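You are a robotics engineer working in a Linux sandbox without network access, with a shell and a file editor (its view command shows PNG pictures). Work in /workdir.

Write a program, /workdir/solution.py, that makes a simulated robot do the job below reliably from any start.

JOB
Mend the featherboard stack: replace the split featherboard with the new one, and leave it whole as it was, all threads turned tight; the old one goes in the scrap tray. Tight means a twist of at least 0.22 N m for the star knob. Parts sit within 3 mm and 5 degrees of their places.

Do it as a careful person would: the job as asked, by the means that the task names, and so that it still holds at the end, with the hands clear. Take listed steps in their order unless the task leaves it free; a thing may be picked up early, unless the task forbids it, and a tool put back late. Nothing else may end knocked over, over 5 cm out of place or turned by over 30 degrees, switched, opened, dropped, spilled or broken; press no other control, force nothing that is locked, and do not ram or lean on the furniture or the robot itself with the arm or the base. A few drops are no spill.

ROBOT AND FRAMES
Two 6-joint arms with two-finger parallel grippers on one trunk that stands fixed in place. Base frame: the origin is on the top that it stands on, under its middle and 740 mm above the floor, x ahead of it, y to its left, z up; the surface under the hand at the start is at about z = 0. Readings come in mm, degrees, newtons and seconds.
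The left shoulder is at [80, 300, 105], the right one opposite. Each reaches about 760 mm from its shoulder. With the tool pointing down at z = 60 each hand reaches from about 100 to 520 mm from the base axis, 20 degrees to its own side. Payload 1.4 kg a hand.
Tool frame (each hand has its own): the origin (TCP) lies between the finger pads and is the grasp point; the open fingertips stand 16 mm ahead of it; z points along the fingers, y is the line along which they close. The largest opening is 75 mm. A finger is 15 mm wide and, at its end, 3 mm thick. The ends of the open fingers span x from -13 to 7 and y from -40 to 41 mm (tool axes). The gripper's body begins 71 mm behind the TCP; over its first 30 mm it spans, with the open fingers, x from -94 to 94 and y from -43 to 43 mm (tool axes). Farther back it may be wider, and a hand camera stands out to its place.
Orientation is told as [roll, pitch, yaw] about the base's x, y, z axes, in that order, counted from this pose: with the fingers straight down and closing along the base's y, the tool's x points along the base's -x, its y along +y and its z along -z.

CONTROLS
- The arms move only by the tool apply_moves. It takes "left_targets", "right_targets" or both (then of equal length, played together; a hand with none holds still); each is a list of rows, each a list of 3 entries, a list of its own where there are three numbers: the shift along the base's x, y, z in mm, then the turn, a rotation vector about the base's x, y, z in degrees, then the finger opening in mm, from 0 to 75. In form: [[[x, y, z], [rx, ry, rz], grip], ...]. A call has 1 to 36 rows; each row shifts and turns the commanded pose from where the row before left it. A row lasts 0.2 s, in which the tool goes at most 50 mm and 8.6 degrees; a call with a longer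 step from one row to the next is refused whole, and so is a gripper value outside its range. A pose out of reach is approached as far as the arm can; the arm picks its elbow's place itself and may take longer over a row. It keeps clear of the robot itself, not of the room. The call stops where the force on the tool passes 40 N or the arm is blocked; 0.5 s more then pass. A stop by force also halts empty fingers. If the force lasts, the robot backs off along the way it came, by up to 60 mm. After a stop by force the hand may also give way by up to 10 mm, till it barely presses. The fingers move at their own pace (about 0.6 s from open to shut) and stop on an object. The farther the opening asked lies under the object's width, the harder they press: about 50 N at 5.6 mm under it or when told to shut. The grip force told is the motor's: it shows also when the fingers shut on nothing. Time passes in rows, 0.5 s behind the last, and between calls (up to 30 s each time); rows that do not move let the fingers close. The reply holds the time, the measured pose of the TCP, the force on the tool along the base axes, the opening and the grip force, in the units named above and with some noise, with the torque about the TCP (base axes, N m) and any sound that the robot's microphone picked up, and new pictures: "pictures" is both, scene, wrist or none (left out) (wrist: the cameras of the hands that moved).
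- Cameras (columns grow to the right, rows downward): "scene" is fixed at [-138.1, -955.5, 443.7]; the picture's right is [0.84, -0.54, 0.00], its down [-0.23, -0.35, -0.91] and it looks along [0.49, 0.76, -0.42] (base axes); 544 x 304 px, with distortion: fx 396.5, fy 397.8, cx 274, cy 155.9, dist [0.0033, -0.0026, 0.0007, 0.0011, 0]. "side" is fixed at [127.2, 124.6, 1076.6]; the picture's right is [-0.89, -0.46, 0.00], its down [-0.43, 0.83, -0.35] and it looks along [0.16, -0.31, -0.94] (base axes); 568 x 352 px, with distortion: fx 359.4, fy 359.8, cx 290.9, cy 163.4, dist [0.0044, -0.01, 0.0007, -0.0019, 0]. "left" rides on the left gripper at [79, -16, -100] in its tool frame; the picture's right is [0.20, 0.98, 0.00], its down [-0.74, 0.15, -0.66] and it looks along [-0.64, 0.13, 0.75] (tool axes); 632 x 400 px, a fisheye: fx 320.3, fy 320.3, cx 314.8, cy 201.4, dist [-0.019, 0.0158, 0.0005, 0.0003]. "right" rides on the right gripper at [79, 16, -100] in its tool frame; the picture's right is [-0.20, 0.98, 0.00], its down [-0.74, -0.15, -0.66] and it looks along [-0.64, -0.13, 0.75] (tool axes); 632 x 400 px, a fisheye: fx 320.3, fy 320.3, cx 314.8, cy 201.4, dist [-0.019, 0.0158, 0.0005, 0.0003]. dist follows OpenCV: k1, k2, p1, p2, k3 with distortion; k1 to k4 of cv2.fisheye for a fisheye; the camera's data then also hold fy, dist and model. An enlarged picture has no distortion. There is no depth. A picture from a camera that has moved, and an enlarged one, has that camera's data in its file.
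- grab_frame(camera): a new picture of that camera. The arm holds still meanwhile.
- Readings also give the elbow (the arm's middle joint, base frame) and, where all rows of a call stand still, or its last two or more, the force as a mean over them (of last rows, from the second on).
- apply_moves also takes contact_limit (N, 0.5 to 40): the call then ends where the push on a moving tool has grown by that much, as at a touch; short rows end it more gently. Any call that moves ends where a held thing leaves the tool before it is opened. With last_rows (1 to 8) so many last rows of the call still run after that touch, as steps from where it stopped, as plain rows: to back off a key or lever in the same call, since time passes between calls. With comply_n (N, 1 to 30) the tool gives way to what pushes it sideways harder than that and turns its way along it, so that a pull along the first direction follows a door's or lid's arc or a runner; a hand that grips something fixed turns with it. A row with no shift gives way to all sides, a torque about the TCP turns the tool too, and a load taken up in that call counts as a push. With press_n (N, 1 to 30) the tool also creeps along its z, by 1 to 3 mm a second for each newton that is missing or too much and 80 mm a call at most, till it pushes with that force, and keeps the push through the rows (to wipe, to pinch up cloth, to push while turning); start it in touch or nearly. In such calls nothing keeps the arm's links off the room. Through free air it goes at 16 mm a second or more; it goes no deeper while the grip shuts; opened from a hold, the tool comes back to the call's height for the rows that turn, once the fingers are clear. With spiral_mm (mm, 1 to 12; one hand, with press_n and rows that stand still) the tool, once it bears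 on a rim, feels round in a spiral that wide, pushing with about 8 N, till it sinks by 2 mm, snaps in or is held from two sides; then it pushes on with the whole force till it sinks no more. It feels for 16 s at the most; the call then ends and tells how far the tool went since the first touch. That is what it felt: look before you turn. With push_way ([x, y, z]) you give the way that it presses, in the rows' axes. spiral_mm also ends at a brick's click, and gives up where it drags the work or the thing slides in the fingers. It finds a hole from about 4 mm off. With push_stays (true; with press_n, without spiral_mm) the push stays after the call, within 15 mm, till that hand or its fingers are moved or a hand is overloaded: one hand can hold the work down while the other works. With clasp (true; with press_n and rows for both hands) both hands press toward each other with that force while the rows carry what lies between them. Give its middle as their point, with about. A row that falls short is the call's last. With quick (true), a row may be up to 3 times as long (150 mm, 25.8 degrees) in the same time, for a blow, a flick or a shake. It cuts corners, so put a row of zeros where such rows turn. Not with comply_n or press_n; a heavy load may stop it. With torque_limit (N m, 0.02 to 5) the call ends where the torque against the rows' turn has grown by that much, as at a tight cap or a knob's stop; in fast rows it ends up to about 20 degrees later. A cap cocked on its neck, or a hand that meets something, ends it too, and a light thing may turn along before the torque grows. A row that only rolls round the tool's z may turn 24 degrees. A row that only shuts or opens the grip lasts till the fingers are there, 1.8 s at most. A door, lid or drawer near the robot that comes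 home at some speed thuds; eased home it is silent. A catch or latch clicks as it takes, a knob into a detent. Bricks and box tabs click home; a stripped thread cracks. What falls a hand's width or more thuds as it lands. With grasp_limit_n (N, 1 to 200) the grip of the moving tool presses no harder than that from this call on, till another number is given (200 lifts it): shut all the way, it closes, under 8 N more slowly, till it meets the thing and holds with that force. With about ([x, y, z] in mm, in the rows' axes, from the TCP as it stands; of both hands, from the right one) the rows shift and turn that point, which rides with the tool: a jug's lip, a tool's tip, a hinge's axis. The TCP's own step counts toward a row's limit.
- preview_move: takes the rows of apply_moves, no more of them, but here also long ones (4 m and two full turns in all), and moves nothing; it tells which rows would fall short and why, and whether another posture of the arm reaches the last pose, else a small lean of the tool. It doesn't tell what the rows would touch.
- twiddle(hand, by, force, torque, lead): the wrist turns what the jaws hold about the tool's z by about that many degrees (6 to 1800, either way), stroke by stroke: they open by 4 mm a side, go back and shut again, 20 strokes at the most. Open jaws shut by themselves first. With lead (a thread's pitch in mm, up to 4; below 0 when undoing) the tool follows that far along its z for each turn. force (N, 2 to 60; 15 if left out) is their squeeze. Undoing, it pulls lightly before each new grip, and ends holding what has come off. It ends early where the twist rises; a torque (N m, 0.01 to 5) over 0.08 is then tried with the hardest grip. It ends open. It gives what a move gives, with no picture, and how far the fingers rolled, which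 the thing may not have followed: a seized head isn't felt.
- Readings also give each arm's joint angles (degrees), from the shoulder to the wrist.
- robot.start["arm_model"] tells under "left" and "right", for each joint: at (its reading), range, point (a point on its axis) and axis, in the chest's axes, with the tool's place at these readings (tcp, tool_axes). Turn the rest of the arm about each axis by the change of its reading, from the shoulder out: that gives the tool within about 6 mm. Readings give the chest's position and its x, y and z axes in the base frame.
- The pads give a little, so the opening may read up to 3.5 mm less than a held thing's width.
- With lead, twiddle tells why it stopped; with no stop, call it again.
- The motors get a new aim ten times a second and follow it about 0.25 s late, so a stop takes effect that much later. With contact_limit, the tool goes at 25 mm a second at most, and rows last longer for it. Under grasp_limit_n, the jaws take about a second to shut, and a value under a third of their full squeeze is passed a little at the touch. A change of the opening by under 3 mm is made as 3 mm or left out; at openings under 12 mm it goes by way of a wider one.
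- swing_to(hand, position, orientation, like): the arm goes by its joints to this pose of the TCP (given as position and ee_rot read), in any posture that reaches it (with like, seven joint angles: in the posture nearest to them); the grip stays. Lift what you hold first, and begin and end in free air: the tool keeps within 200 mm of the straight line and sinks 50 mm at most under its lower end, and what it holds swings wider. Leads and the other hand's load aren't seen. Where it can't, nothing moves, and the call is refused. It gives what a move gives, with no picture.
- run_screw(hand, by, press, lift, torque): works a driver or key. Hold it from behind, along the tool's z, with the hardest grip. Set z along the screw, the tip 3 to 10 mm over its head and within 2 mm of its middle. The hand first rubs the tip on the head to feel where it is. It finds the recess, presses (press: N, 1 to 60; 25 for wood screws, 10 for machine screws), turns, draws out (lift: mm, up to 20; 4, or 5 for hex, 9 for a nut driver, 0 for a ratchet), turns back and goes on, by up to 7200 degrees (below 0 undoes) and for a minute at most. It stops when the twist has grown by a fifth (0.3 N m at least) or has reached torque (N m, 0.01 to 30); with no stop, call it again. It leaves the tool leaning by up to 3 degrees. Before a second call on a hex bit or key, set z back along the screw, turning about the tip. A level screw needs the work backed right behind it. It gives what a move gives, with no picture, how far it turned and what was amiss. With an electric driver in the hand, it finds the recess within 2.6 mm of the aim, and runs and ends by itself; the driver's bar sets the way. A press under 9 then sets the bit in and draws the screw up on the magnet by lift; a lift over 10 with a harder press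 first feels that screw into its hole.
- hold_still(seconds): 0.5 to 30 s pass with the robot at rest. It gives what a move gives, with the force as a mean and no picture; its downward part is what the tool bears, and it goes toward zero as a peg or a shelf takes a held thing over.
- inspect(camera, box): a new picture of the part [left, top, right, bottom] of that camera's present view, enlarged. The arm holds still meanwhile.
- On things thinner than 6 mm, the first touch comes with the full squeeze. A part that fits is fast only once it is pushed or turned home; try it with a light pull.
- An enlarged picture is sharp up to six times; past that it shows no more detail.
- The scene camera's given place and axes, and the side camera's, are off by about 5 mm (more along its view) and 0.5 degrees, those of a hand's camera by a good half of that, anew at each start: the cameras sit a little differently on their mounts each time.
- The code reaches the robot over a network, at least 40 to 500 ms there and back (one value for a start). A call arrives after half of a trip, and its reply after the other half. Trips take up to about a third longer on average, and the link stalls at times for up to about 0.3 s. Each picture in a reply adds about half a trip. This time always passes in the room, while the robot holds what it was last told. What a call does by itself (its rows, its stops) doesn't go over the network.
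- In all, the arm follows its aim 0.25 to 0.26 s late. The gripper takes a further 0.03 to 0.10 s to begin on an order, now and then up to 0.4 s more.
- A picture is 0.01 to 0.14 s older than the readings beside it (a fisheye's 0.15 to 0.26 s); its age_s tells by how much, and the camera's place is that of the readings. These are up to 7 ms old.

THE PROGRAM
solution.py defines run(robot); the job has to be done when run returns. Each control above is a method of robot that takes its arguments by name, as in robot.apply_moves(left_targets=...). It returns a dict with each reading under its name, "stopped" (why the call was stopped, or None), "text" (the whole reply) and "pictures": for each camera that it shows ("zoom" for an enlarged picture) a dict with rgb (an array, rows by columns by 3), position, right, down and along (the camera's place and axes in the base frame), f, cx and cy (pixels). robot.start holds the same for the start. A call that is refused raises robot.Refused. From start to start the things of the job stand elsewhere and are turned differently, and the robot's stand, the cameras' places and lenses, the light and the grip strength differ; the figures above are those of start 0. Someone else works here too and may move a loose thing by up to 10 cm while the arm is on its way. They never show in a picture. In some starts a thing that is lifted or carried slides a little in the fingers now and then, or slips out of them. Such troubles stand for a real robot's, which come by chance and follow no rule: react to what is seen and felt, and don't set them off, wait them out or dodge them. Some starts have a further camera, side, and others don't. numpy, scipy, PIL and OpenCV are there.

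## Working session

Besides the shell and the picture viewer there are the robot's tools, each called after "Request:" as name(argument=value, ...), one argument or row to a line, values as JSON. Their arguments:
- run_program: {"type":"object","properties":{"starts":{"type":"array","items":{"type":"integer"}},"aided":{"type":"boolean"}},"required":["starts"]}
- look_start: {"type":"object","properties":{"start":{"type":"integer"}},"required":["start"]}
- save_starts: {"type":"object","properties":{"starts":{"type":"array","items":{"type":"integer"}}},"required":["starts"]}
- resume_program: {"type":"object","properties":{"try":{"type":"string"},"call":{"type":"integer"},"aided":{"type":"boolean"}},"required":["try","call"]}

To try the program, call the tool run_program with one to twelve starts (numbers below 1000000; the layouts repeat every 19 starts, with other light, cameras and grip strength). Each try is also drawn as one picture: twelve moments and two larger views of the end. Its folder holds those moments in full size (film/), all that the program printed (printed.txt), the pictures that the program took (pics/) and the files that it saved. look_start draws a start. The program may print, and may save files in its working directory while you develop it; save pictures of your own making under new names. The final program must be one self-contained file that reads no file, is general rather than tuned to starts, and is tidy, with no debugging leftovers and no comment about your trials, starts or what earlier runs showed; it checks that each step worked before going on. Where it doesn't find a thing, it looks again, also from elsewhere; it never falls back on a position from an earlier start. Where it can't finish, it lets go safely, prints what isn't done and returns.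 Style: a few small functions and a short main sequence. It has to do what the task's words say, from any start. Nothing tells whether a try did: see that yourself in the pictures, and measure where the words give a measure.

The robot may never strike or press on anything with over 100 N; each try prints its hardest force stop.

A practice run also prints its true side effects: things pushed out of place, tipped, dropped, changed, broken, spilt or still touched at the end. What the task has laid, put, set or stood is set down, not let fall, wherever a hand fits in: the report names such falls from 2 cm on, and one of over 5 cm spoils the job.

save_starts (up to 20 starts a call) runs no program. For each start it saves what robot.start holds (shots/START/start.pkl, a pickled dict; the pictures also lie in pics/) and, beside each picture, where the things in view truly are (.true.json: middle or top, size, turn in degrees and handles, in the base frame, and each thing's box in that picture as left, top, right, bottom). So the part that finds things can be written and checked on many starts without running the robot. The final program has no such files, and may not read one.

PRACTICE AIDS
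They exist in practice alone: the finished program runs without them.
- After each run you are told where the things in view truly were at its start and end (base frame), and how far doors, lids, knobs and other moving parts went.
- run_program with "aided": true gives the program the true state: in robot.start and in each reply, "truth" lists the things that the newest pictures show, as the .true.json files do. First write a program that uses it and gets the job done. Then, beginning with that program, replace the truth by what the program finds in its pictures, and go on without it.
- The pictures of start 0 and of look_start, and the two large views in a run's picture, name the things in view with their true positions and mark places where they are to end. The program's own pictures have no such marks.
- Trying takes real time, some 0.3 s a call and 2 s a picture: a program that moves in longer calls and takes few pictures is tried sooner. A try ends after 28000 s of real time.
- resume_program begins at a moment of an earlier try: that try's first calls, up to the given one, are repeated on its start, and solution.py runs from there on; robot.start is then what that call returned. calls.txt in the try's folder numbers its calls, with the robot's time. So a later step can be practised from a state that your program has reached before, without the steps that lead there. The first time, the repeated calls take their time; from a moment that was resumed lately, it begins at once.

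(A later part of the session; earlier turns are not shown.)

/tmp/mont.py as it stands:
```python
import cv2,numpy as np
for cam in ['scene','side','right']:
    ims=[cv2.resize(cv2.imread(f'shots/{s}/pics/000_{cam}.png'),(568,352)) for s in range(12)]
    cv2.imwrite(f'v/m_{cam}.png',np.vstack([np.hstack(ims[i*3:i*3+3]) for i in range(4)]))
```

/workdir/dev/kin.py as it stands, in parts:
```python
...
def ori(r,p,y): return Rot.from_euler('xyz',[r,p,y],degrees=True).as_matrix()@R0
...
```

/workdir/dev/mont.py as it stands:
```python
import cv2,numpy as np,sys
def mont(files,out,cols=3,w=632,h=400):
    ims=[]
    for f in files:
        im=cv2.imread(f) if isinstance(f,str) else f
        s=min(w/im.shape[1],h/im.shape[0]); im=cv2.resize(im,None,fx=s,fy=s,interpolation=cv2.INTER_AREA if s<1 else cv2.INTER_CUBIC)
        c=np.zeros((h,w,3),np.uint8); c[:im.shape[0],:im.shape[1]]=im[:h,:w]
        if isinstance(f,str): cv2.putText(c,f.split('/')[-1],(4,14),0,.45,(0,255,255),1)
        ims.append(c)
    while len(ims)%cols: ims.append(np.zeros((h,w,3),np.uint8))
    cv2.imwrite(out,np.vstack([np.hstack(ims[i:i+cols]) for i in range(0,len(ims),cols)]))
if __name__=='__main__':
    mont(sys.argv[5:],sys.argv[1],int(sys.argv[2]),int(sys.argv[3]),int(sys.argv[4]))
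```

View /workdir/v/a.png

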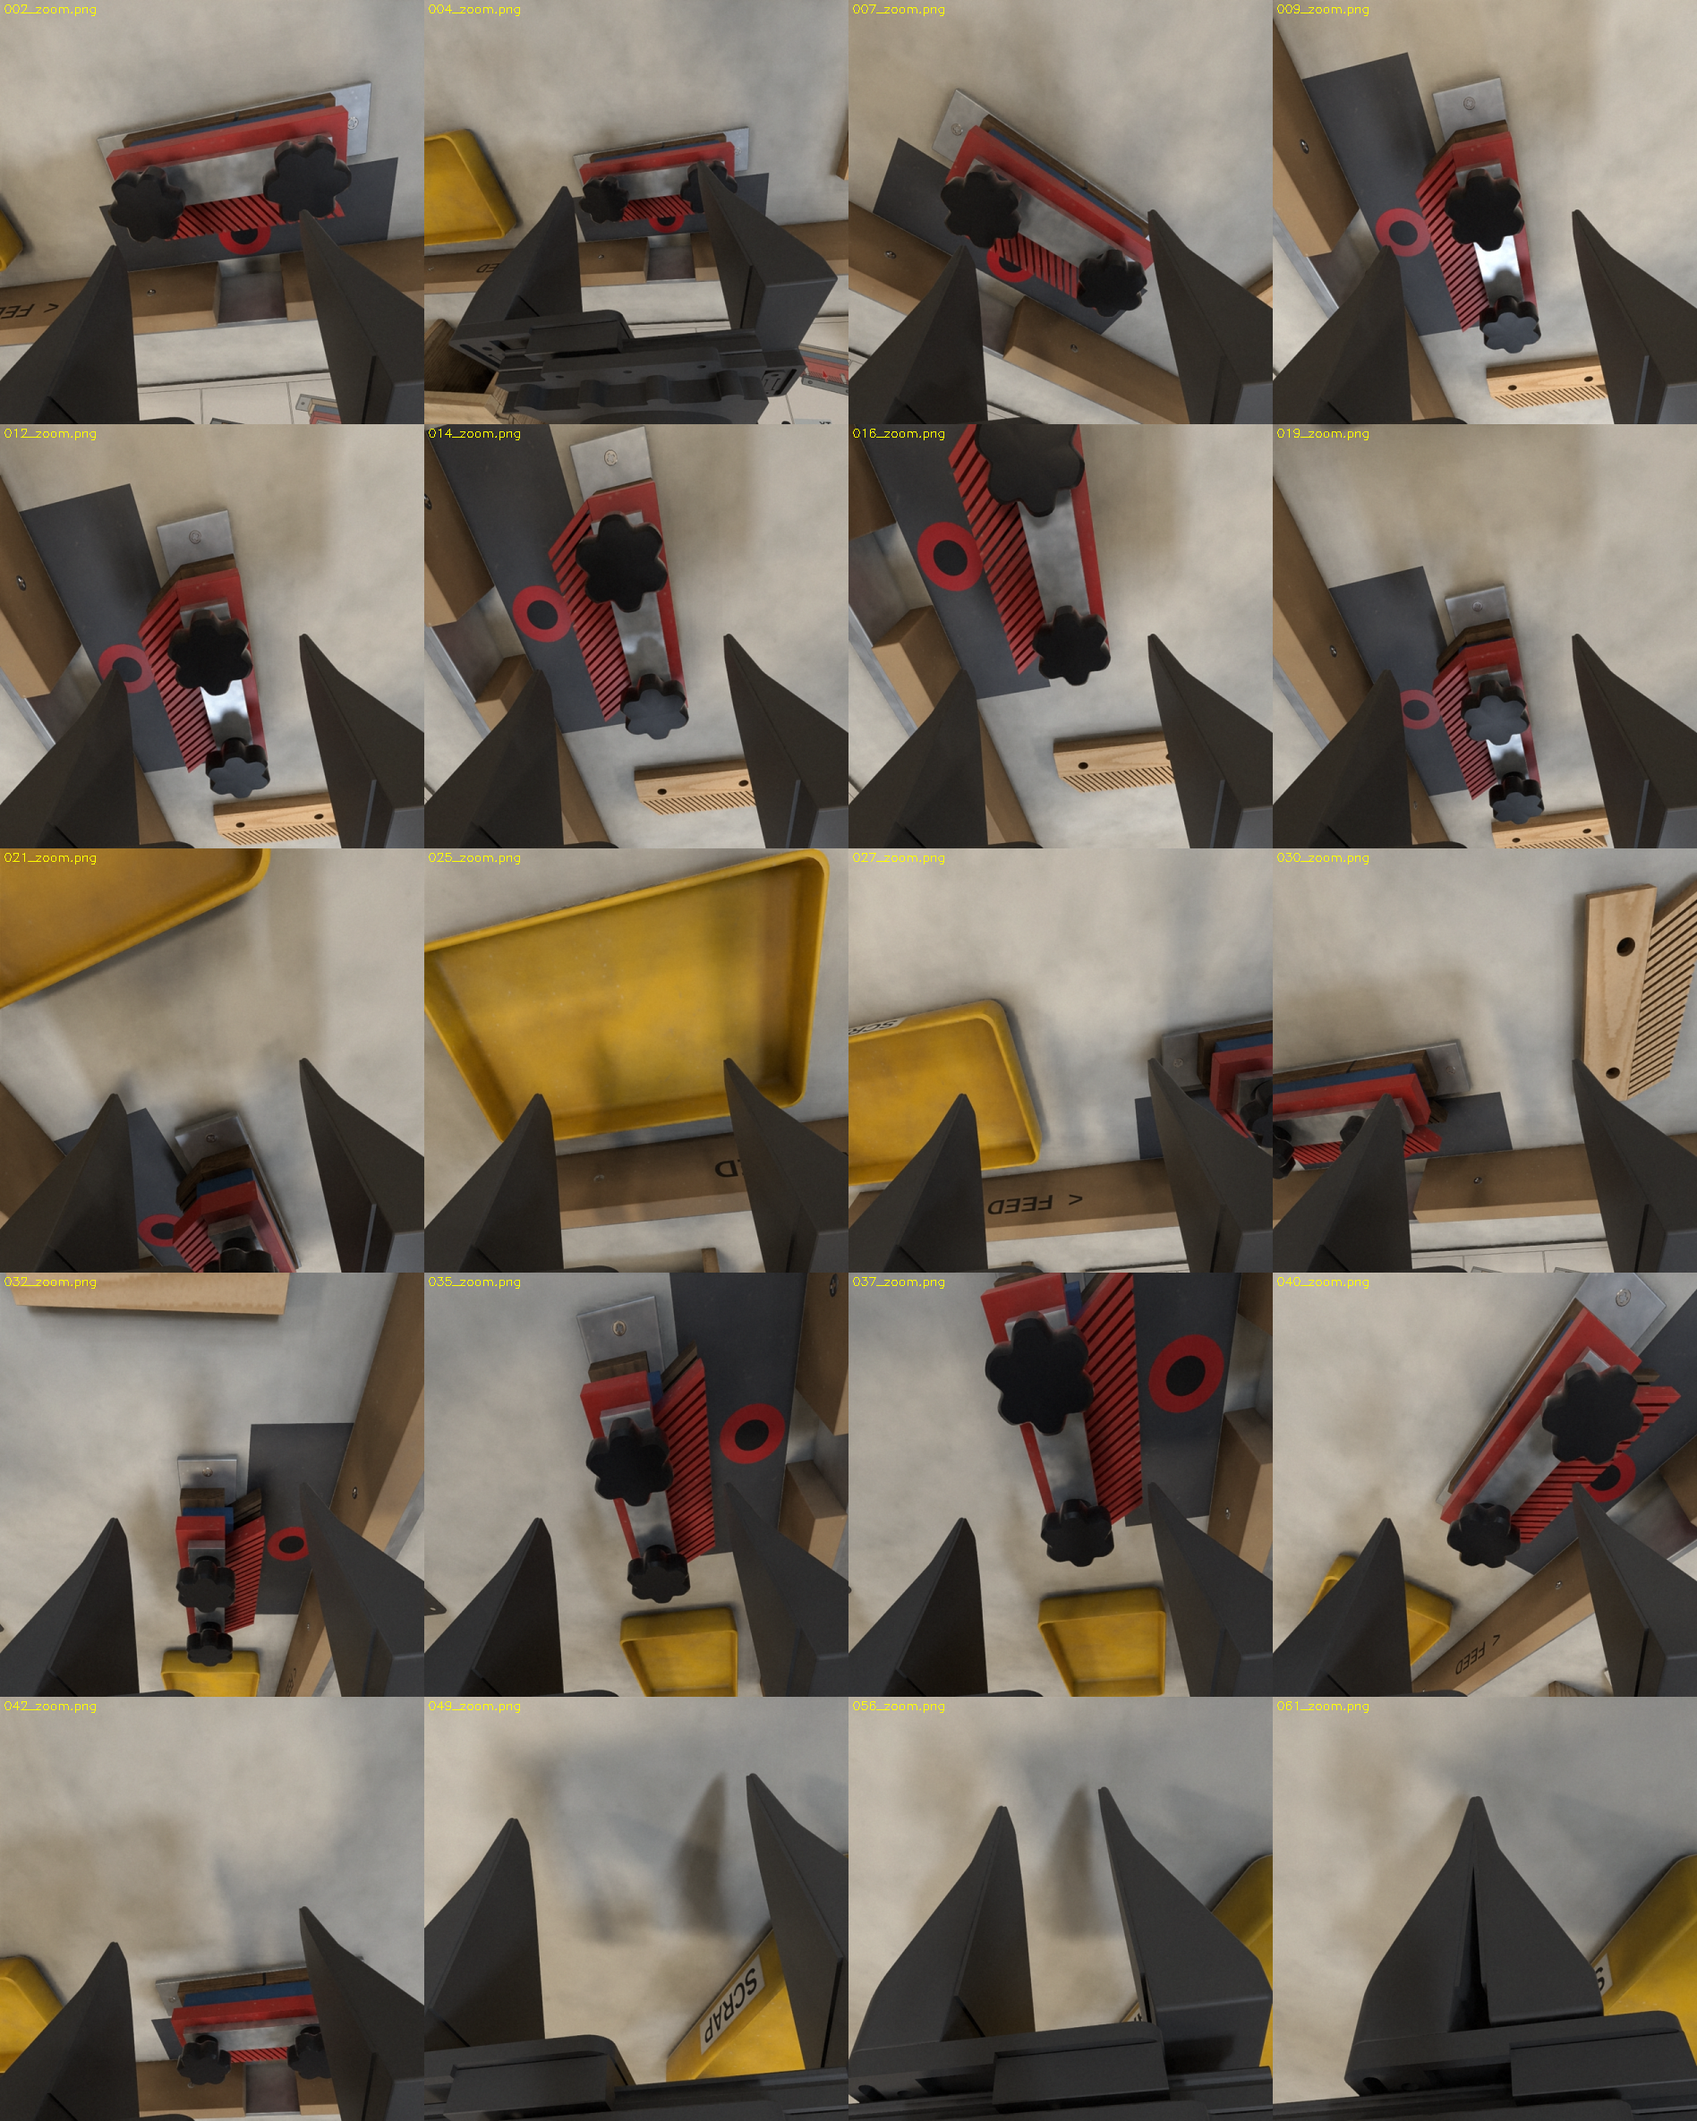

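```bash
cd /workdir/dev; cat > rect0.py <<'E'
import pickle,numpy as np,cv2
from scipy.optimize import least_squares
from scipy.spatial.transform import Rotation as Rot
L=pickle.load(open('../runs/002_start0/log.pkl','rb'))
Z=[r['pictures']['zoom'] for r in L if 'zoom' in r['pictures']]
obs={1:{'pA':(108,380),'pC':(579,303),'sC':(547,366),'rA':(134,437),'rC':(539,381),'iC':(626,416),'bA':(159,468),'bC':(513,423)},
 2:{'pB':(155,122),'pA':(287,85),'sA':(228,141),'iA':(104,36),'ring':(106,423),'rA':(308,183),'rB':(189,214),'cA':(118,312),'cC':(223,615),'bA':(286,234),'bB':(196,254)},
 3:{'pC':(170,92),'pD':(313,57),'sC':(246,114),'ring':(492,306),'rC':(177,241),'rD':(303,218),'cC':(406,190),'cA':(426,512),'bC':(213,280),'bD':(305,265)}}
def pts(g):
    pw,pl,sl,ix,il,rx,rw,ca,cc=g
    return {'pA':(-pw,-pl,6),'pB':(pw,-pl,6),'pC':(-pw,pl,6),'pD':(pw,pl,6),'sA':(0,-sl,6),'sC':(0,sl,6),'iA':(ix,-il,0),'iC':(ix,il,0),'ring':(rx,0,0),
    'rA':(-20,-65,52),'rC':(-20,65,52),'rB':(rw,-65,52),'rD':(rw,65,52),'cA':(38,ca,52),'cC':(38,cc,52),'bA':(-12,-56,60),'bB':(12,-56,60),'bC':(-12,56,60),'bD':(12,56,60)}
def cam(k,x):
    p=Z[k]; R=np.array([p['right'],p['down'],p['along']]).T
    return Rot.from_rotvec(x[:3]).as_matrix()@R, p['position']-[350,-250,0]+x[3:]
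def res(x):
    P=pts(x[18:]); out=[]
    for i,k in enumerate(obs):
        R,c=cam(k,x[6*i:6*i+6]); p=Z[k]
        for n,u in obs[k].items():
            q=R.T@(np.array(P[n])-c); out+=list(q[:2]/q[2]*p['f']+[p['cx'],p['cy']]-u)
    return np.array(out)
s=least_squares(res,np.r_[np.zeros(18),22,95,82,30,110,65,14,-45,65],loss='soft_l1')
print(s.x[18:].round(1)); print(s.fun.round(1)); 
for i in range(3): print(np.degrees(s.x[6*i:6*i+3]).round(1),s.x[6*i+3:6*i+6].round(1))
E
python3 rect0.py
```

```text
[ 20.4  87.4  78.1  29.4 109.9  71.2  12.2 -46.4  65.7]
[ 0.4  0.8  0.4  4.1  0.2 -0.5 -2.1  0.2  0.8  0.4 -0.4 -1.   0.2 -1.
 -0.6 -0.3 -0.  -0.2  0.1 -0.   0.2  0.5 -0.5 -0.1  0.3  0.6  0.7 -0.3
 -1.2  0.   1.8 -0.6 -0.9 -0.4  0.1 -0.5 -0.2  2.2 -0.9  0.8  0.3 -0.3
  1.9 -0.6  0.3  1.  -0.3  0.5 -2.3 -2.8 -0.5 -0.2 -1.1 -0.4  1.   3.2
  1.7 -0.3]
[-4.7  1.4  0. ] [5.3 5.9 4.8]
[-4.   1.4 -0.1] [ 4.3  3.  12.2]
[-5.3  1.7  0. ] [  4.2   2.4 -10.1]
```

```bash
cd /workdir/dev; cat > fing0.py <<'E'
import pickle,numpy as np,cv2
from mont import mont
L=pickle.load(open('../runs/003_start6/log.pkl','rb'))
Z=[r['pictures']['zoom'] for r in L if 'zoom' in r['pictures']][-6:]
ims=[]
for p in [Z[0],Z[2],Z[3],Z[5]]:
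    im=(255*(p['rgb'][...,::-1]/255.)**0.55).astype(np.uint8); im=cv2.resize(im,None,fx=1.5,fy=1.5,interpolation=cv2.INTER_CUBIC)
    for k in range(0,632,50):
        cv2.putText(im,str(k),(int(k*1.5),10),0,.4,(0,0,255));cv2.putText(im,str(k),(0,int(k*1.5)),0,.4,(0,0,255))
        for j in range(0,632,50): cv2.circle(im,(int(k*1.5),int(j*1.5)),1,(0,0,255),-1)
    ims.append(im)
mont(ims,'../v/a.png',2,948,948)
E
python3 fing0.py
```

```text
(no output)
```

View /workdir/v/a.png

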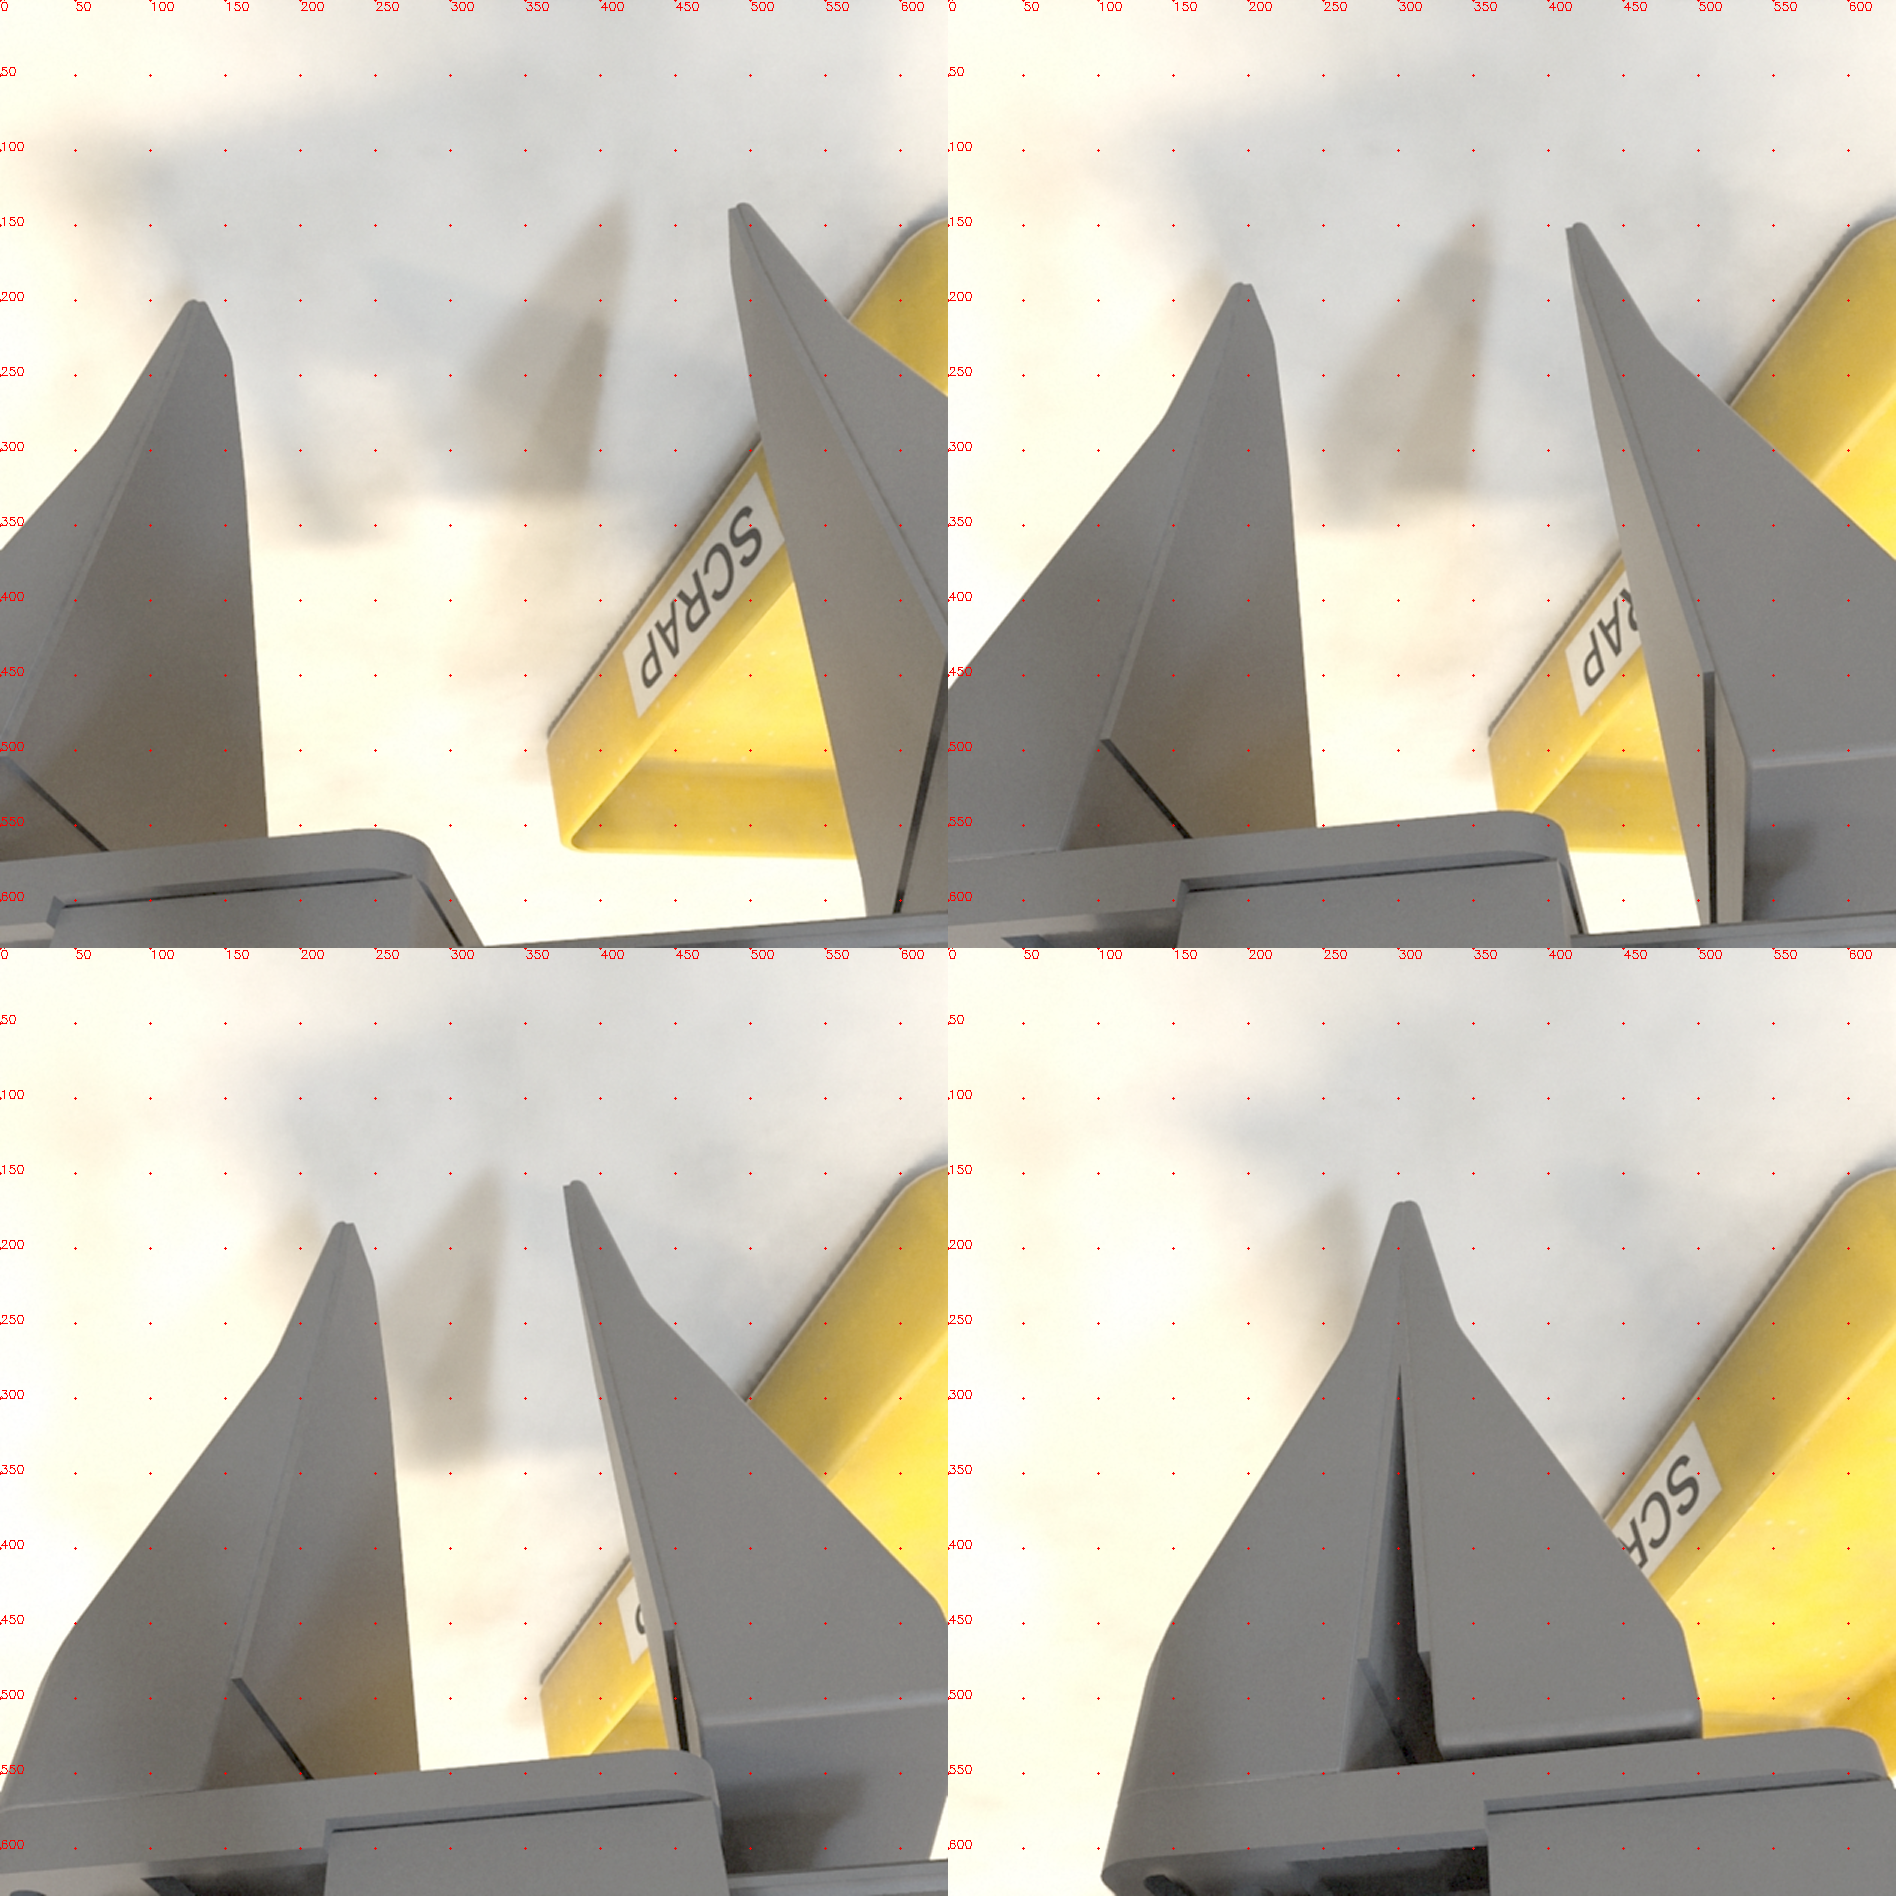

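```bash
cd /workdir/dev; cat > fing1.py <<'E'
import pickle,numpy as np,cv2
from kin import ori
L=pickle.load(open('../runs/003_start6/log.pkl','rb'))
Z=[r['pictures']['zoom'] for r in L if 'zoom' in r['pictures']][-6:]
Ms=[]
for r in L:
    if 'right' in r['pictures']:
        p=r['pictures']['right']; R=ori(*r['right_ee_rot']); Ms.append(np.c_[R.T@np.array([p['right'],p['down'],p['along']]).T,R.T@(p['position']-r['right_position'])])
M=np.mean(Ms,0); print(M.round(4)); print(np.std(Ms,0).round(4))
Ms=[]
for s in range(19):
    r=pickle.load(open(f'../shots/{s}/start.pkl','rb'))
    p=r['pictures']['right']; R=ori(*r['right_ee_rot']); Ms.append(np.c_[R.T@np.array([p['right'],p['down'],p['along']]).T,R.T@(p['position']-r['right_position'])])
    print(s,Ms[-1][:,3].round(1),Ms[-1][:,2].round(3),p['f'],p['cx'],p['cy'],p['dist'],p['rgb'].shape)
p=Z[0]
W=[75,45,30,0]
obs={'Ltip':(-1,[(136,201),(202,189),(236,183),(300,169)]),'Lfar':(-1,[(155,238),(217,229),(249,223),None]),'Lkink':(-1,[(68,291),(146,277),(183,272),(268,258)]),
'Lpad':(-1,[(3,505),(103,493),(156,487),(274,473)]),'Lsh':(-1,[None,None,(33,478),(138,470)]),'Lbase':(-1,[None,(76,566),(136,561),(261,551)]),'Lrail':(-1,[(270,555),(395,543),(460,536),(605,523)]),
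'Rtip':(1,[(486,139),(412,152),(376,158),(303,170)]),'Rkink':(1,[(562,211),(473,228),(430,235),(339,251)]),'Rpad':(1,[None,(503,449),(442,456),(315,469)]),'Rsh':(1,[None,None,(624,434),(489,453)]),'Rbase':(1,[None,(533,510),(469,518),(328,535)])}
for n,(sg,us) in obs.items():
    A=np.zeros((3,3));b=np.zeros(3)
    for w,u in zip(W,us):
        if u is None: continue
        d=M[:,:3]@[(u[0]-p['cx'])/p['f'],(u[1]-p['cy'])/p['f'],1]; d/=np.linalg.norm(d); c=M[:,3]-[0,sg*w/2,0]
        Q=np.eye(3)-np.outer(d,d); A+=Q;b+=Q@c
    print(n,np.linalg.solve(A,b).round(1))
E
python3 fing1.py
```

```text
[[-2.03900e-01 -7.38200e-01 -6.43000e-01  7.86056e+01]
 [ 9.79000e-01 -1.53500e-01 -1.34200e-01  1.65370e+01]
 [ 4.00000e-04 -6.56900e-01  7.54000e-01 -9.99191e+01]]
[[4.000e-04 6.000e-04 6.000e-04 3.618e-01]
 [1.000e-04 6.000e-04 5.000e-04 4.006e-01]
 [7.000e-04 6.000e-04 6.000e-04 1.590e-01]]
0 [ 78.4  15.3 -99.6] [-0.643 -0.135  0.754] 320.3 314.8 201.4 [-0.019   0.0158  0.0005  0.0003] (400, 632, 3)
1 [ 79.6  15.8 -99.6] [-0.644 -0.134  0.754] 320.3 314.8 201.4 [-0.019   0.0158  0.0005  0.0003] (400, 632, 3)
2 [ 78.   16.2 -99.8] [-0.643 -0.135  0.754] 320.3 314.8 201.4 [-0.019   0.0158  0.0005  0.0003] (400, 632, 3)
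3 [  79.5   16.9 -100.1] [-0.643 -0.132  0.754] 320.3 314.8 201.4 [-0.019   0.0158  0.0005  0.0003] (400, 632, 3)
4 [  78.5   15.9 -100.2] [-0.643 -0.133  0.754] 320.3 314.8 201.4 [-0.019   0.0158  0.0005  0.0003] (400, 632, 3)
5 [  78.2   16.4 -100. ] [-0.642 -0.134  0.755] 320.3 314.8 201.4 [-0.019   0.0158  0.0005  0.0003] (400, 632, 3)
6 [ 78.1  16.8 -99.8] [-0.642 -0.134  0.754] 320.3 314.8 201.4 [-0.019   0.0158  0.0005  0.0003] (400, 632, 3)
7 [  79.1   16.2 -100. ] [-0.643 -0.133  0.754] 320.3 314.8 201.4 [-0.019   0.0158  0.0005  0.0003] (400, 632, 3)
8 [ 78.9  15.5 -99.9] [-0.643 -0.134  0.754] 320.3 314.8 201.4 [-0.019   0.0158  0.0005  0.0003] (400, 632, 3)
9 [  78.4   15.7 -100. ] [-0.642 -0.133  0.755] 320.3 314.8 201.4 [-0.019   0.0158  0.0005  0.0003] (400, 632, 3)
10 [ 79.1  17.1 -99.7] [-0.644 -0.134  0.753] 320.3 314.8 201.4 [-0.019   0.0158  0.0005  0.0003] (400, 632, 3)
11 [ 79.   16.3 -99.9] [-0.643 -0.134  0.754] 320.3 314.8 201.4 [-0.019   0.0158  0.0005  0.0003] (400, 632, 3)
12 [  77.8   16.1 -100.1] [-0.643 -0.136  0.754] 320.3 314.8 201.4 [-0.019   0.0158  0.0005  0.0003] (400, 632, 3)
13 [ 77.7  16.5 -99.7] [-0.643 -0.133  0.754] 320.3 314.8 201.4 [-0.019   0.0158  0.0005  0.0003] (400, 632, 3)
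14 [  79.4   16.2 -100.1] [-0.642 -0.135  0.755] 320.3 314.8 201.4 [-0.019   0.0158  0.0005  0.0003] (400, 632, 3)
15 [ 78.7  15.9 -99.9] [-0.643 -0.133  0.754] 320.3 314.8 201.4 [-0.019   0.0158  0.0005  0.0003] (400, 632, 3)
16 [ 78.7  16.9 -99.7] [-0.644 -0.133  0.753] 320.3 314.8 201.4 [-0.019   0.0158  0.0005  0.0003] (400, 632, 3)
17 [  78.1   16.7 -100.2] [-0.643 -0.134  0.754] 320.3 314.8 201.4 [-0.019   0.0158  0.0005  0.0003] (400, 632, 3)
18 [ 79.4  16.4 -99.5] [-0.642 -0.133  0.755] 320.3 314.8 201.4 [-0.019   0.0158  0.0005  0.0003] (400, 632, 3)
Ltip [ 4.7 -1.9 14.5]
Lfar [-5.9 -1.5 13.5]
Lkink [  8.5  -6.6 -17. ]
Lpad [  7.6  -3.9 -57.7]
Lsh [  8.9 -21.7 -55.4]
Lbase [  9.   -4.2 -67.6]
Lrail [  6.2  33.3 -67. ]
Rtip [ 6.7 -0.9 11.4]
Rkink [  7.7   6.2 -16.4]
Rpad [  9.5   2.2 -58.8]
Rsh [ 10.6  22.8 -59.5]
Rbase [  9.9   3.8 -66.9]
```

```bash
cd /workdir/dev; cat > core.py <<'E'
import numpy as np, cv2
from scipy.spatial import ConvexHull
from scipy.spatial.transform import Rotation as Rot

def pose(p=(0,0,0),yaw=0.,R=None):
    T=np.eye(4); T[:3,3]=p
    T[:3,:3]=Rot.from_euler('z',yaw,degrees=True).as_matrix() if R is None else R
    return T
def inv(T): return np.linalg.inv(T)
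def carry(T,P): return P@T[:3,:3].T+T[:3,3]
def nudge(x,about):
    R=Rot.from_rotvec(x[3:],degrees=True).as_matrix()
    return pose(about-R@about+x[:3],R=R)
def gap(A,B):
    return np.r_[A[:3,3]-B[:3,3],Rot.from_matrix(A[:3,:3]@B[:3,:3].T).as_rotvec(degrees=True)]
def unit(v): return v/(np.linalg.norm(v,axis=-1,keepdims=True)+1e-12)

COL=dict(table=(185,180,170),insert=(62,62,68),red=(160,42,40),black=(28,28,30),blue=(35,65,105),wood=(205,160,105),comb=(170,125,80),
  old=(75,52,32),metal=(140,140,142),yellow=(190,140,20),fence=(130,92,55),finger=(45,45,45),hole=(40,28,20),redcomb=(125,32,32))
class Solid:
    def __init__(s,V,colour,step=3.,edges=True):
        V=np.asarray(V,float); h=ConvexHull(V); s.V=V
        eq=np.round(h.equations,5)+0.0; s.planes,face=np.unique(eq,axis=0,return_inverse=True); face=face.ravel()
        s.colour=colour; P=[];T=[];I=[]
        for i,tri in enumerate(h.simplices):
            for k,j in enumerate(h.neighbors[i]):
                if j>i and eq[i,:3]@eq[j,:3]<.9999 and edges:
                    ia,ib=np.delete(tri,k); a,b=V[ia],V[ib]; L=np.linalg.norm(b-a); n=max(1,int(round(L/step)))
                    if L<.5: continue
                    t=(np.arange(n)+.5)/n
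                    P.append(a+t[:,None]*(b-a)); T.append(np.tile((b-a)/L,(n,1))); I.append(np.c_[np.full(n,ia),np.full(n,ib),t])
        s.P=np.vstack(P) if P else np.zeros((0,3)); s.T=np.vstack(T) if T else np.zeros((0,3)); s.I=np.vstack(I) if I else np.zeros((0,3))
def prism(o,z0,z1): 
    o=np.asarray(o,float); return np.r_[np.c_[o,np.full(len(o),z0)],np.c_[o,np.full(len(o),z1)]]
def rect(x0,x1,y0,y1): return [(x0,y0),(x1,y0),(x1,y1),(x0,y1)]
def circle(x,y,r,n=16):
    a=np.arange(n)*2*np.pi/n; r=r/np.cos(np.pi/n); return np.c_[x+r*np.cos(a),y+r*np.sin(a)]

class View:
    def __init__(s,pic):
        s.pic=pic; s.img=pic['rgb'].astype(np.float32); s.f=pic['f']; s.c=np.array([pic['cx'],pic['cy']])
        s.k=pic['dist'] if pic.get('model')=='fisheye' else None
        s.read=pose(pic['position'],R=Rot.from_matrix(np.array([pic['right'],pic['down'],pic['along']]).T).as_matrix())
    def project(s,q):
        if s.k is None: return q[:,:2]/np.maximum(q[:,2:],1e-3)*s.f+s.c
        r=np.hypot(q[:,0],q[:,1])+1e-9; th=np.arctan2(r,q[:,2]); t2=th*th; k=s.k
        return q[:,:2]*(th*(1+t2*(k[0]+t2*(k[1]+t2*(k[2]+t2*k[3]))))/r)[:,None]*s.f+s.c
    def sample(s,u):
        u=u.astype(np.float32); return cv2.remap(s.img,u[...,0],u[...,1],cv2.INTER_LINEAR,borderMode=cv2.BORDER_REPLICATE)

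def cast(scene,rays):
    """scene: list of (solid, pose in camera)."""
    depth=np.full(len(rays),np.inf); who=np.full(len(rays),-1); N=np.zeros((len(rays),3))
    for i,(sol,T) in enumerate(scene):
        n=sol.planes[:,:3]@T[:3,:3].T; d=n@T[:3,3]-sol.planes[:,3]
        sl=rays@n.T; t=d/np.where(np.abs(sl)<1e-9,1e-9,sl)
        ent=np.where(sl<0,t,-np.inf); f=ent.argmax(1); tin=ent[np.arange(len(f)),f]; tout=np.where(sl>=0,t,np.inf).min(1)
        hit=(tin<tout)&(tin>0)&(tin<depth)
        depth[hit]=tin[hit]; who[hit]=i; N[hit]=n[f[hit]]
    return depth,who,N
def outline(view,scene,wanted,up,side=1.6):
    P=np.vstack([carry(scene[i][1],scene[i][0].P) for i in wanted]); T=np.vstack([scene[i][0].T@scene[i][1][:3,:3].T for i in wanted])
    own=np.concatenate([np.full(len(scene[i][0].P),i) for i in wanted]); idx=np.concatenate([np.arange(len(scene[i][0].P)) for i in wanted])
    u=view.project(P); h,w=view.img.shape[:2]
    ok=(P[:,2]>15)&(u[:,0]>4)&(u[:,0]<w-5)&(u[:,1]>4)&(u[:,1]<h-5)&(np.abs((unit(P)*T).sum(1))<.95)
    P,T,own,u,idx=P[ok],T[ok],own[ok],u[ok],idx[ok]
    dist=np.linalg.norm(P,axis=1); ray=P/dist[:,None]; m=unit(np.cross(ray,T))
    t=unit(view.project(P+T*.1)-u); n=np.c_[-t[:,1],t[:,0]]
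    n*=np.sign(((view.project(P+m*.1)-u)*n).sum(1))[:,None]
    d,who,N=cast(scene,np.r_[ray-m*side/view.f,ray+m*side/view.f]); k=len(P)
    d=d.reshape(2,k); who=who.reshape(2,k); N=N.reshape(2,k,3)
    names=np.array([s.colour for s,_ in scene]+['table'])[who]
    col=np.array([COL[s.colour] for s,_ in scene]+[COL['table']],float)[who]
    shade=np.where(who<0,1,.68+.32*np.clip(N@up,0,1)); col=col*shade[...,None]
    mine=((who==own)&(np.abs(d-dist)<4)).any(0); front=((who!=own)&(d<dist-2.5)).any(0)
    same=names[0]==names[1]
    ok=mine&~front&~(same&((N[0]*N[1]).sum(1)>.75))
    e=(col[1]-col[0])/(col.sum(0)+30)
    free=same|((names=='metal').any(0)&~(np.isin(names,['black','hole','finger','red','old','redcomb','blue']).any(0)))
    return dict(P=P[ok],u=u[ok],n=n[ok],t=t[ok],e=e[ok],free=free[ok],own=own[ok],idx=idx[ok],same=same[ok])
def profiles(view,o,S):
    s=np.arange(-S-3,S+4)
    u=o['u'][:,None]+s[None,:,None]*o['n'][:,None]
    p=sum(view.sample(u+k*o['t'][:,None]) for k in (-2,-1,0,1,2))/5
    A=(p[:,1:-5]+p[:,2:-4])/2; B=(p[:,4:-2]+p[:,5:-1])/2
    c=(B-A)/(A+B+30); mag=np.linalg.norm(c,axis=2); en=np.linalg.norm(o['e'],axis=1)[:,None]
    cos=(c*unit(o['e'])[:,None]).sum(2)/(mag+1e-6)
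    mag=mag*np.where(o['free'][:,None],1,np.clip((cos-.2)/.6,0,1))
    raw=np.linalg.norm(B-A,axis=2)
    ref=np.where(o['free'][:,None],.08,.04+.25*en)
    return mag**2/(mag**2+ref**2),raw
def match(view,o,S):
    sc,raw=profiles(view,o,S+1); s=np.arange(-S,S+1)
    peak=(raw[:,1:-1]>=raw[:,:-2])&(raw[:,1:-1]>raw[:,2:])
    v=sc[:,1:-1]*peak; j=(v*np.exp(-.5*(s/(.7*S))**2)).argmax(1); i=np.arange(len(j))
    a,b,c=raw[i,j],raw[i,j+1],raw[i,j+2]
    return s[j]+np.clip(.5*(a-c)/(a-2*b+c-1e-6),-.5,.5),v[i,j]
def jac(view,o,about,axes):
    """px along normal per mm and per degree about `about`, along the columns of axes"""
    P=o['P']; J=[]
    for a in axes.T: J.append(((view.project(P+a*.1)-o['u'])*o['n']).sum(1)*10)
    for a in axes.T: J.append(((view.project(P+np.cross(a,P-about)*np.radians(.05))-o['u'])*o['n']).sum(1)*20)
    return np.array(J).T
def draw(view,o,r=None,v=None,scale=1):
    im=np.ascontiguousarray(view.pic['rgb'][...,::-1]); 
    if scale!=1: im=cv2.resize(im,None,fx=scale,fy=scale,interpolation=cv2.INTER_CUBIC)
    for i,u in enumerate(o['u']):
        good=r is None or (v[i]>.3 and abs(r[i])<1.2)
        U=(u+.5)*scale-.5
        cv2.circle(im,tuple(np.int32(U*16)),int(12*scale**.5),(0,255,0) if good else ((255,0,255) if v[i]>.3 else (0,255,255)),-1,cv2.LINE_AA,4)
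    return im
E
cat > geo.py <<'E'
from core import *
G=dict(pw=20.,pl=88.,sl=78.,ix0=29.5,ix1=92.,il=110.,rx=71.,ro=20.,ri=10.,fx=92.,ft=18.,fh=50.,fg=22.,fl=380.,
 bw=12.,ca=-46.5,cb=-65.,cc=65.,cd=46.5,kz=73.,kr=9.,lr=6.5,kR=19.5,kc=14.,ph0=0.,ph1=0.)
def board(g,z,col,comb):
    return [(prism(rect(-20,g['bw'],-65,65),z,z+14),col),(prism([(g['bw'],g['cb']),(38,g['ca']),(38,g['cc']),(g['bw'],g['cd'])],z,z+14),comb)]
def knob(g,y,z,ph):
    out=[(prism(circle(0,y,g['kr'],12),z,z+g['kz']-60),'black')]
    R=g['kR']-g['lr']
    for a in np.radians(ph+np.arange(6)*60.): out.append((prism(circle(R*np.cos(a),y+R*np.sin(a),g['lr'],12),z+g['kz']-60,z+27),'black'))
    out.append((prism(circle(0,y,g['kc'],12),z+g['kz']-60,z+27),'black'))
    return out
def station(g,knobs=True):
    o=[(prism(rect(-g['pw'],g['pw'],-g['pl'],g['pl']),0,6),'metal'),(prism(rect(g['ix0'],g['ix1'],-g['il'],g['il']),0,.1),'insert'),
       (prism(circle(g['rx'],0,g['ro'],32),0,.2),'red'),(prism(circle(g['rx'],0,g['ri'],20),0,.3),'black')]
    for s in (-1,1): o.append((prism(rect(g['fx'],g['fx']+g['ft'],s*g['fg'],s*g['fl']),0,g['fh']),'fence'))
    o+=board(g,6,'old','old')+[(prism(rect(-18,18,-58,58),20,38),'blue')]+board(g,38,'red','redcomb')+[(prism(rect(-12,12,-56,56),52,60),'metal')]
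    if knobs: o+=knob(g,-40,60,g['ph0'])+knob(g,40,60,g['ph1'])
    return o
def fingers(w,m=2.):
    o=[]
    for s in (-1,1):
        f=lambda L:[(x,s*(w/2+y),z) for x,y,z in L]
        mid=[(9+m,-m,-17),(9+m,7+m,-17),(-12-m,-m,-17),(-12-m,7+m,-17)]
        o.append((f([(7+m,-m,16+m),(7+m,3+m,16+m),(-7-m,-m,16+m),(-7-m,3+m,16+m)]+mid),'finger'))
        o.append((f(mid+[(x,y,-60) for x in (11+m,-25-m) for y in (-m,25+m)]+[(x,y,-70) for x in (11+m,-25-m) for y in (-m,25+m)]),'finger'))
    o.append((prism(rect(-40,20,-90,90),-90,-66),'finger'))
    return o
MOUNT=pose([78.7,16.3,-99.9],R=Rot.from_matrix([[-.2039,-.7382,-.643],[.979,-.1535,-.1342],[0,-.6569,.754]]).as_matrix())
def search(view,scene_fn,wanted,C,sig,S=40,rng=np.random.default_rng(0)):
    sc=scene_fn(C); o=outline(view,sc,wanted,C[2,:3]); p,_=profiles(view,o,S)
    J=jac(view,o,np.zeros(3),np.eye(3)); p=p-p.mean(1,keepdims=True)
    from scipy.ndimage import maximum_filter1d
    x=np.zeros((1,6)); i=np.arange(len(p)); 
    for w,k in ((9,1),(7,.3),(3,.12),(1,.05)):
        q=maximum_filter1d(p,w,axis=1); q[:,0]=q[:,-1]=0
        X=x[rng.integers(len(x),size=3000)]+rng.normal(size=(3000,6))*sig*k
        v=q[i,np.clip(np.rint(X@J.T).astype(int)+S,0,2*S)].sum(1); x=X[np.argsort(-v)[:30]]
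    return C@inv(nudge(x[0],np.zeros(3)))
def refine(view,scene_fn,wanted,C,steps=(8,5,3,3)):
    for S in steps:
        sc=scene_fn(C); o=outline(view,sc,wanted,C[2,:3]); r,v=match(view,o,S); J=jac(view,o,np.zeros(3),np.eye(3)); x=np.zeros(6)
        for it in range(8):
            w=v*np.where(o['same'],.3,1)/(1+((r-J@x)/(S/5))**2)**2
            H=J.T@(J*w[:,None])+np.eye(6)*.05; x=np.linalg.solve(H,J.T@(w*r))
        C=C@inv(nudge(x,np.zeros(3)))
    return C,o,r-J@x,v,H
E
cat > t1.py <<'E'
from geo import *
import pickle,time
from mont import mont
L=pickle.load(open('../runs/003_start0/log.pkl','rb'))
sol=[Solid(V,c) for V,c in station(G)]; fin=[Solid(V,c,edges=False) for V,c in fingers(75)]
def scene(C): 
    Ti=inv(C); return [(s,Ti) for s in sol]+[(s,inv(MOUNT)) for s in fin]
ims=[]
Z=[r['pictures']['zoom'] for r in L if 'zoom' in r['pictures']][:17]
for k in [0,2,3,5,7,11,12,13,15]:
    v=View(Z[k]); t=time.time()
    C=pose([-350,250,0])@v.read
    tcp=(C@inv(MOUNT))[:3,3]; C=nudge(np.r_[4,-6,0,-4.7,1.4,0],tcp)@C
    wanted=[0,1,2,3,6,7,8,9,10,11]
    C=search(v,scene,wanted,C,np.array([3,3,4,1.5,1.5,1.5]))
    C,o,r,w,H=refine(v,scene,wanted,C)
    print(k,gap(C@inv(MOUNT),pose([-350,250,0])@v.read@inv(MOUNT)).round(1),time.time()-t)
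    o=outline(v,scene(C),range(len(sol)),C[2,:3]); r,w=match(v,o,4)
    ims.append(draw(v,o,r,w))
mont(ims,'../v/a.png',3,632,632)
E
python3 t1.py
```

```text
0 [ 2.9 -2.2  3.5 -4.3  2.1 -0.1] 0.2684164047241211
2 [ 3.2 -2.7  5.6 -4.4  1.6 -0. ] 0.20084500312805176
3 [-0.6 -0.6  4.9 -4.2  1.5  0.1] 0.17076611518859863
5 [ 3.  -4.3  4.1 -3.4  2.9 -0.1] 0.16658687591552734
7 [-1.9  1.1  5.2 -3.8  2.2  0. ] 0.18654227256774902
11 [10.1 -8.  -1.5 -4.8  0.8  0.1] 0.1864006519317627
12 [ 3.1 -7.1 -0.9 -5.2  0.1  0.2] 0.18211793899536133
13 [ 0.4 -5.8 -1.2 -4.7  1.2  0.2] 0.16956567764282227
15 [ 3.1 -4.2  2.  -4.   2.9 -0.7] 0.17353153228759766
```

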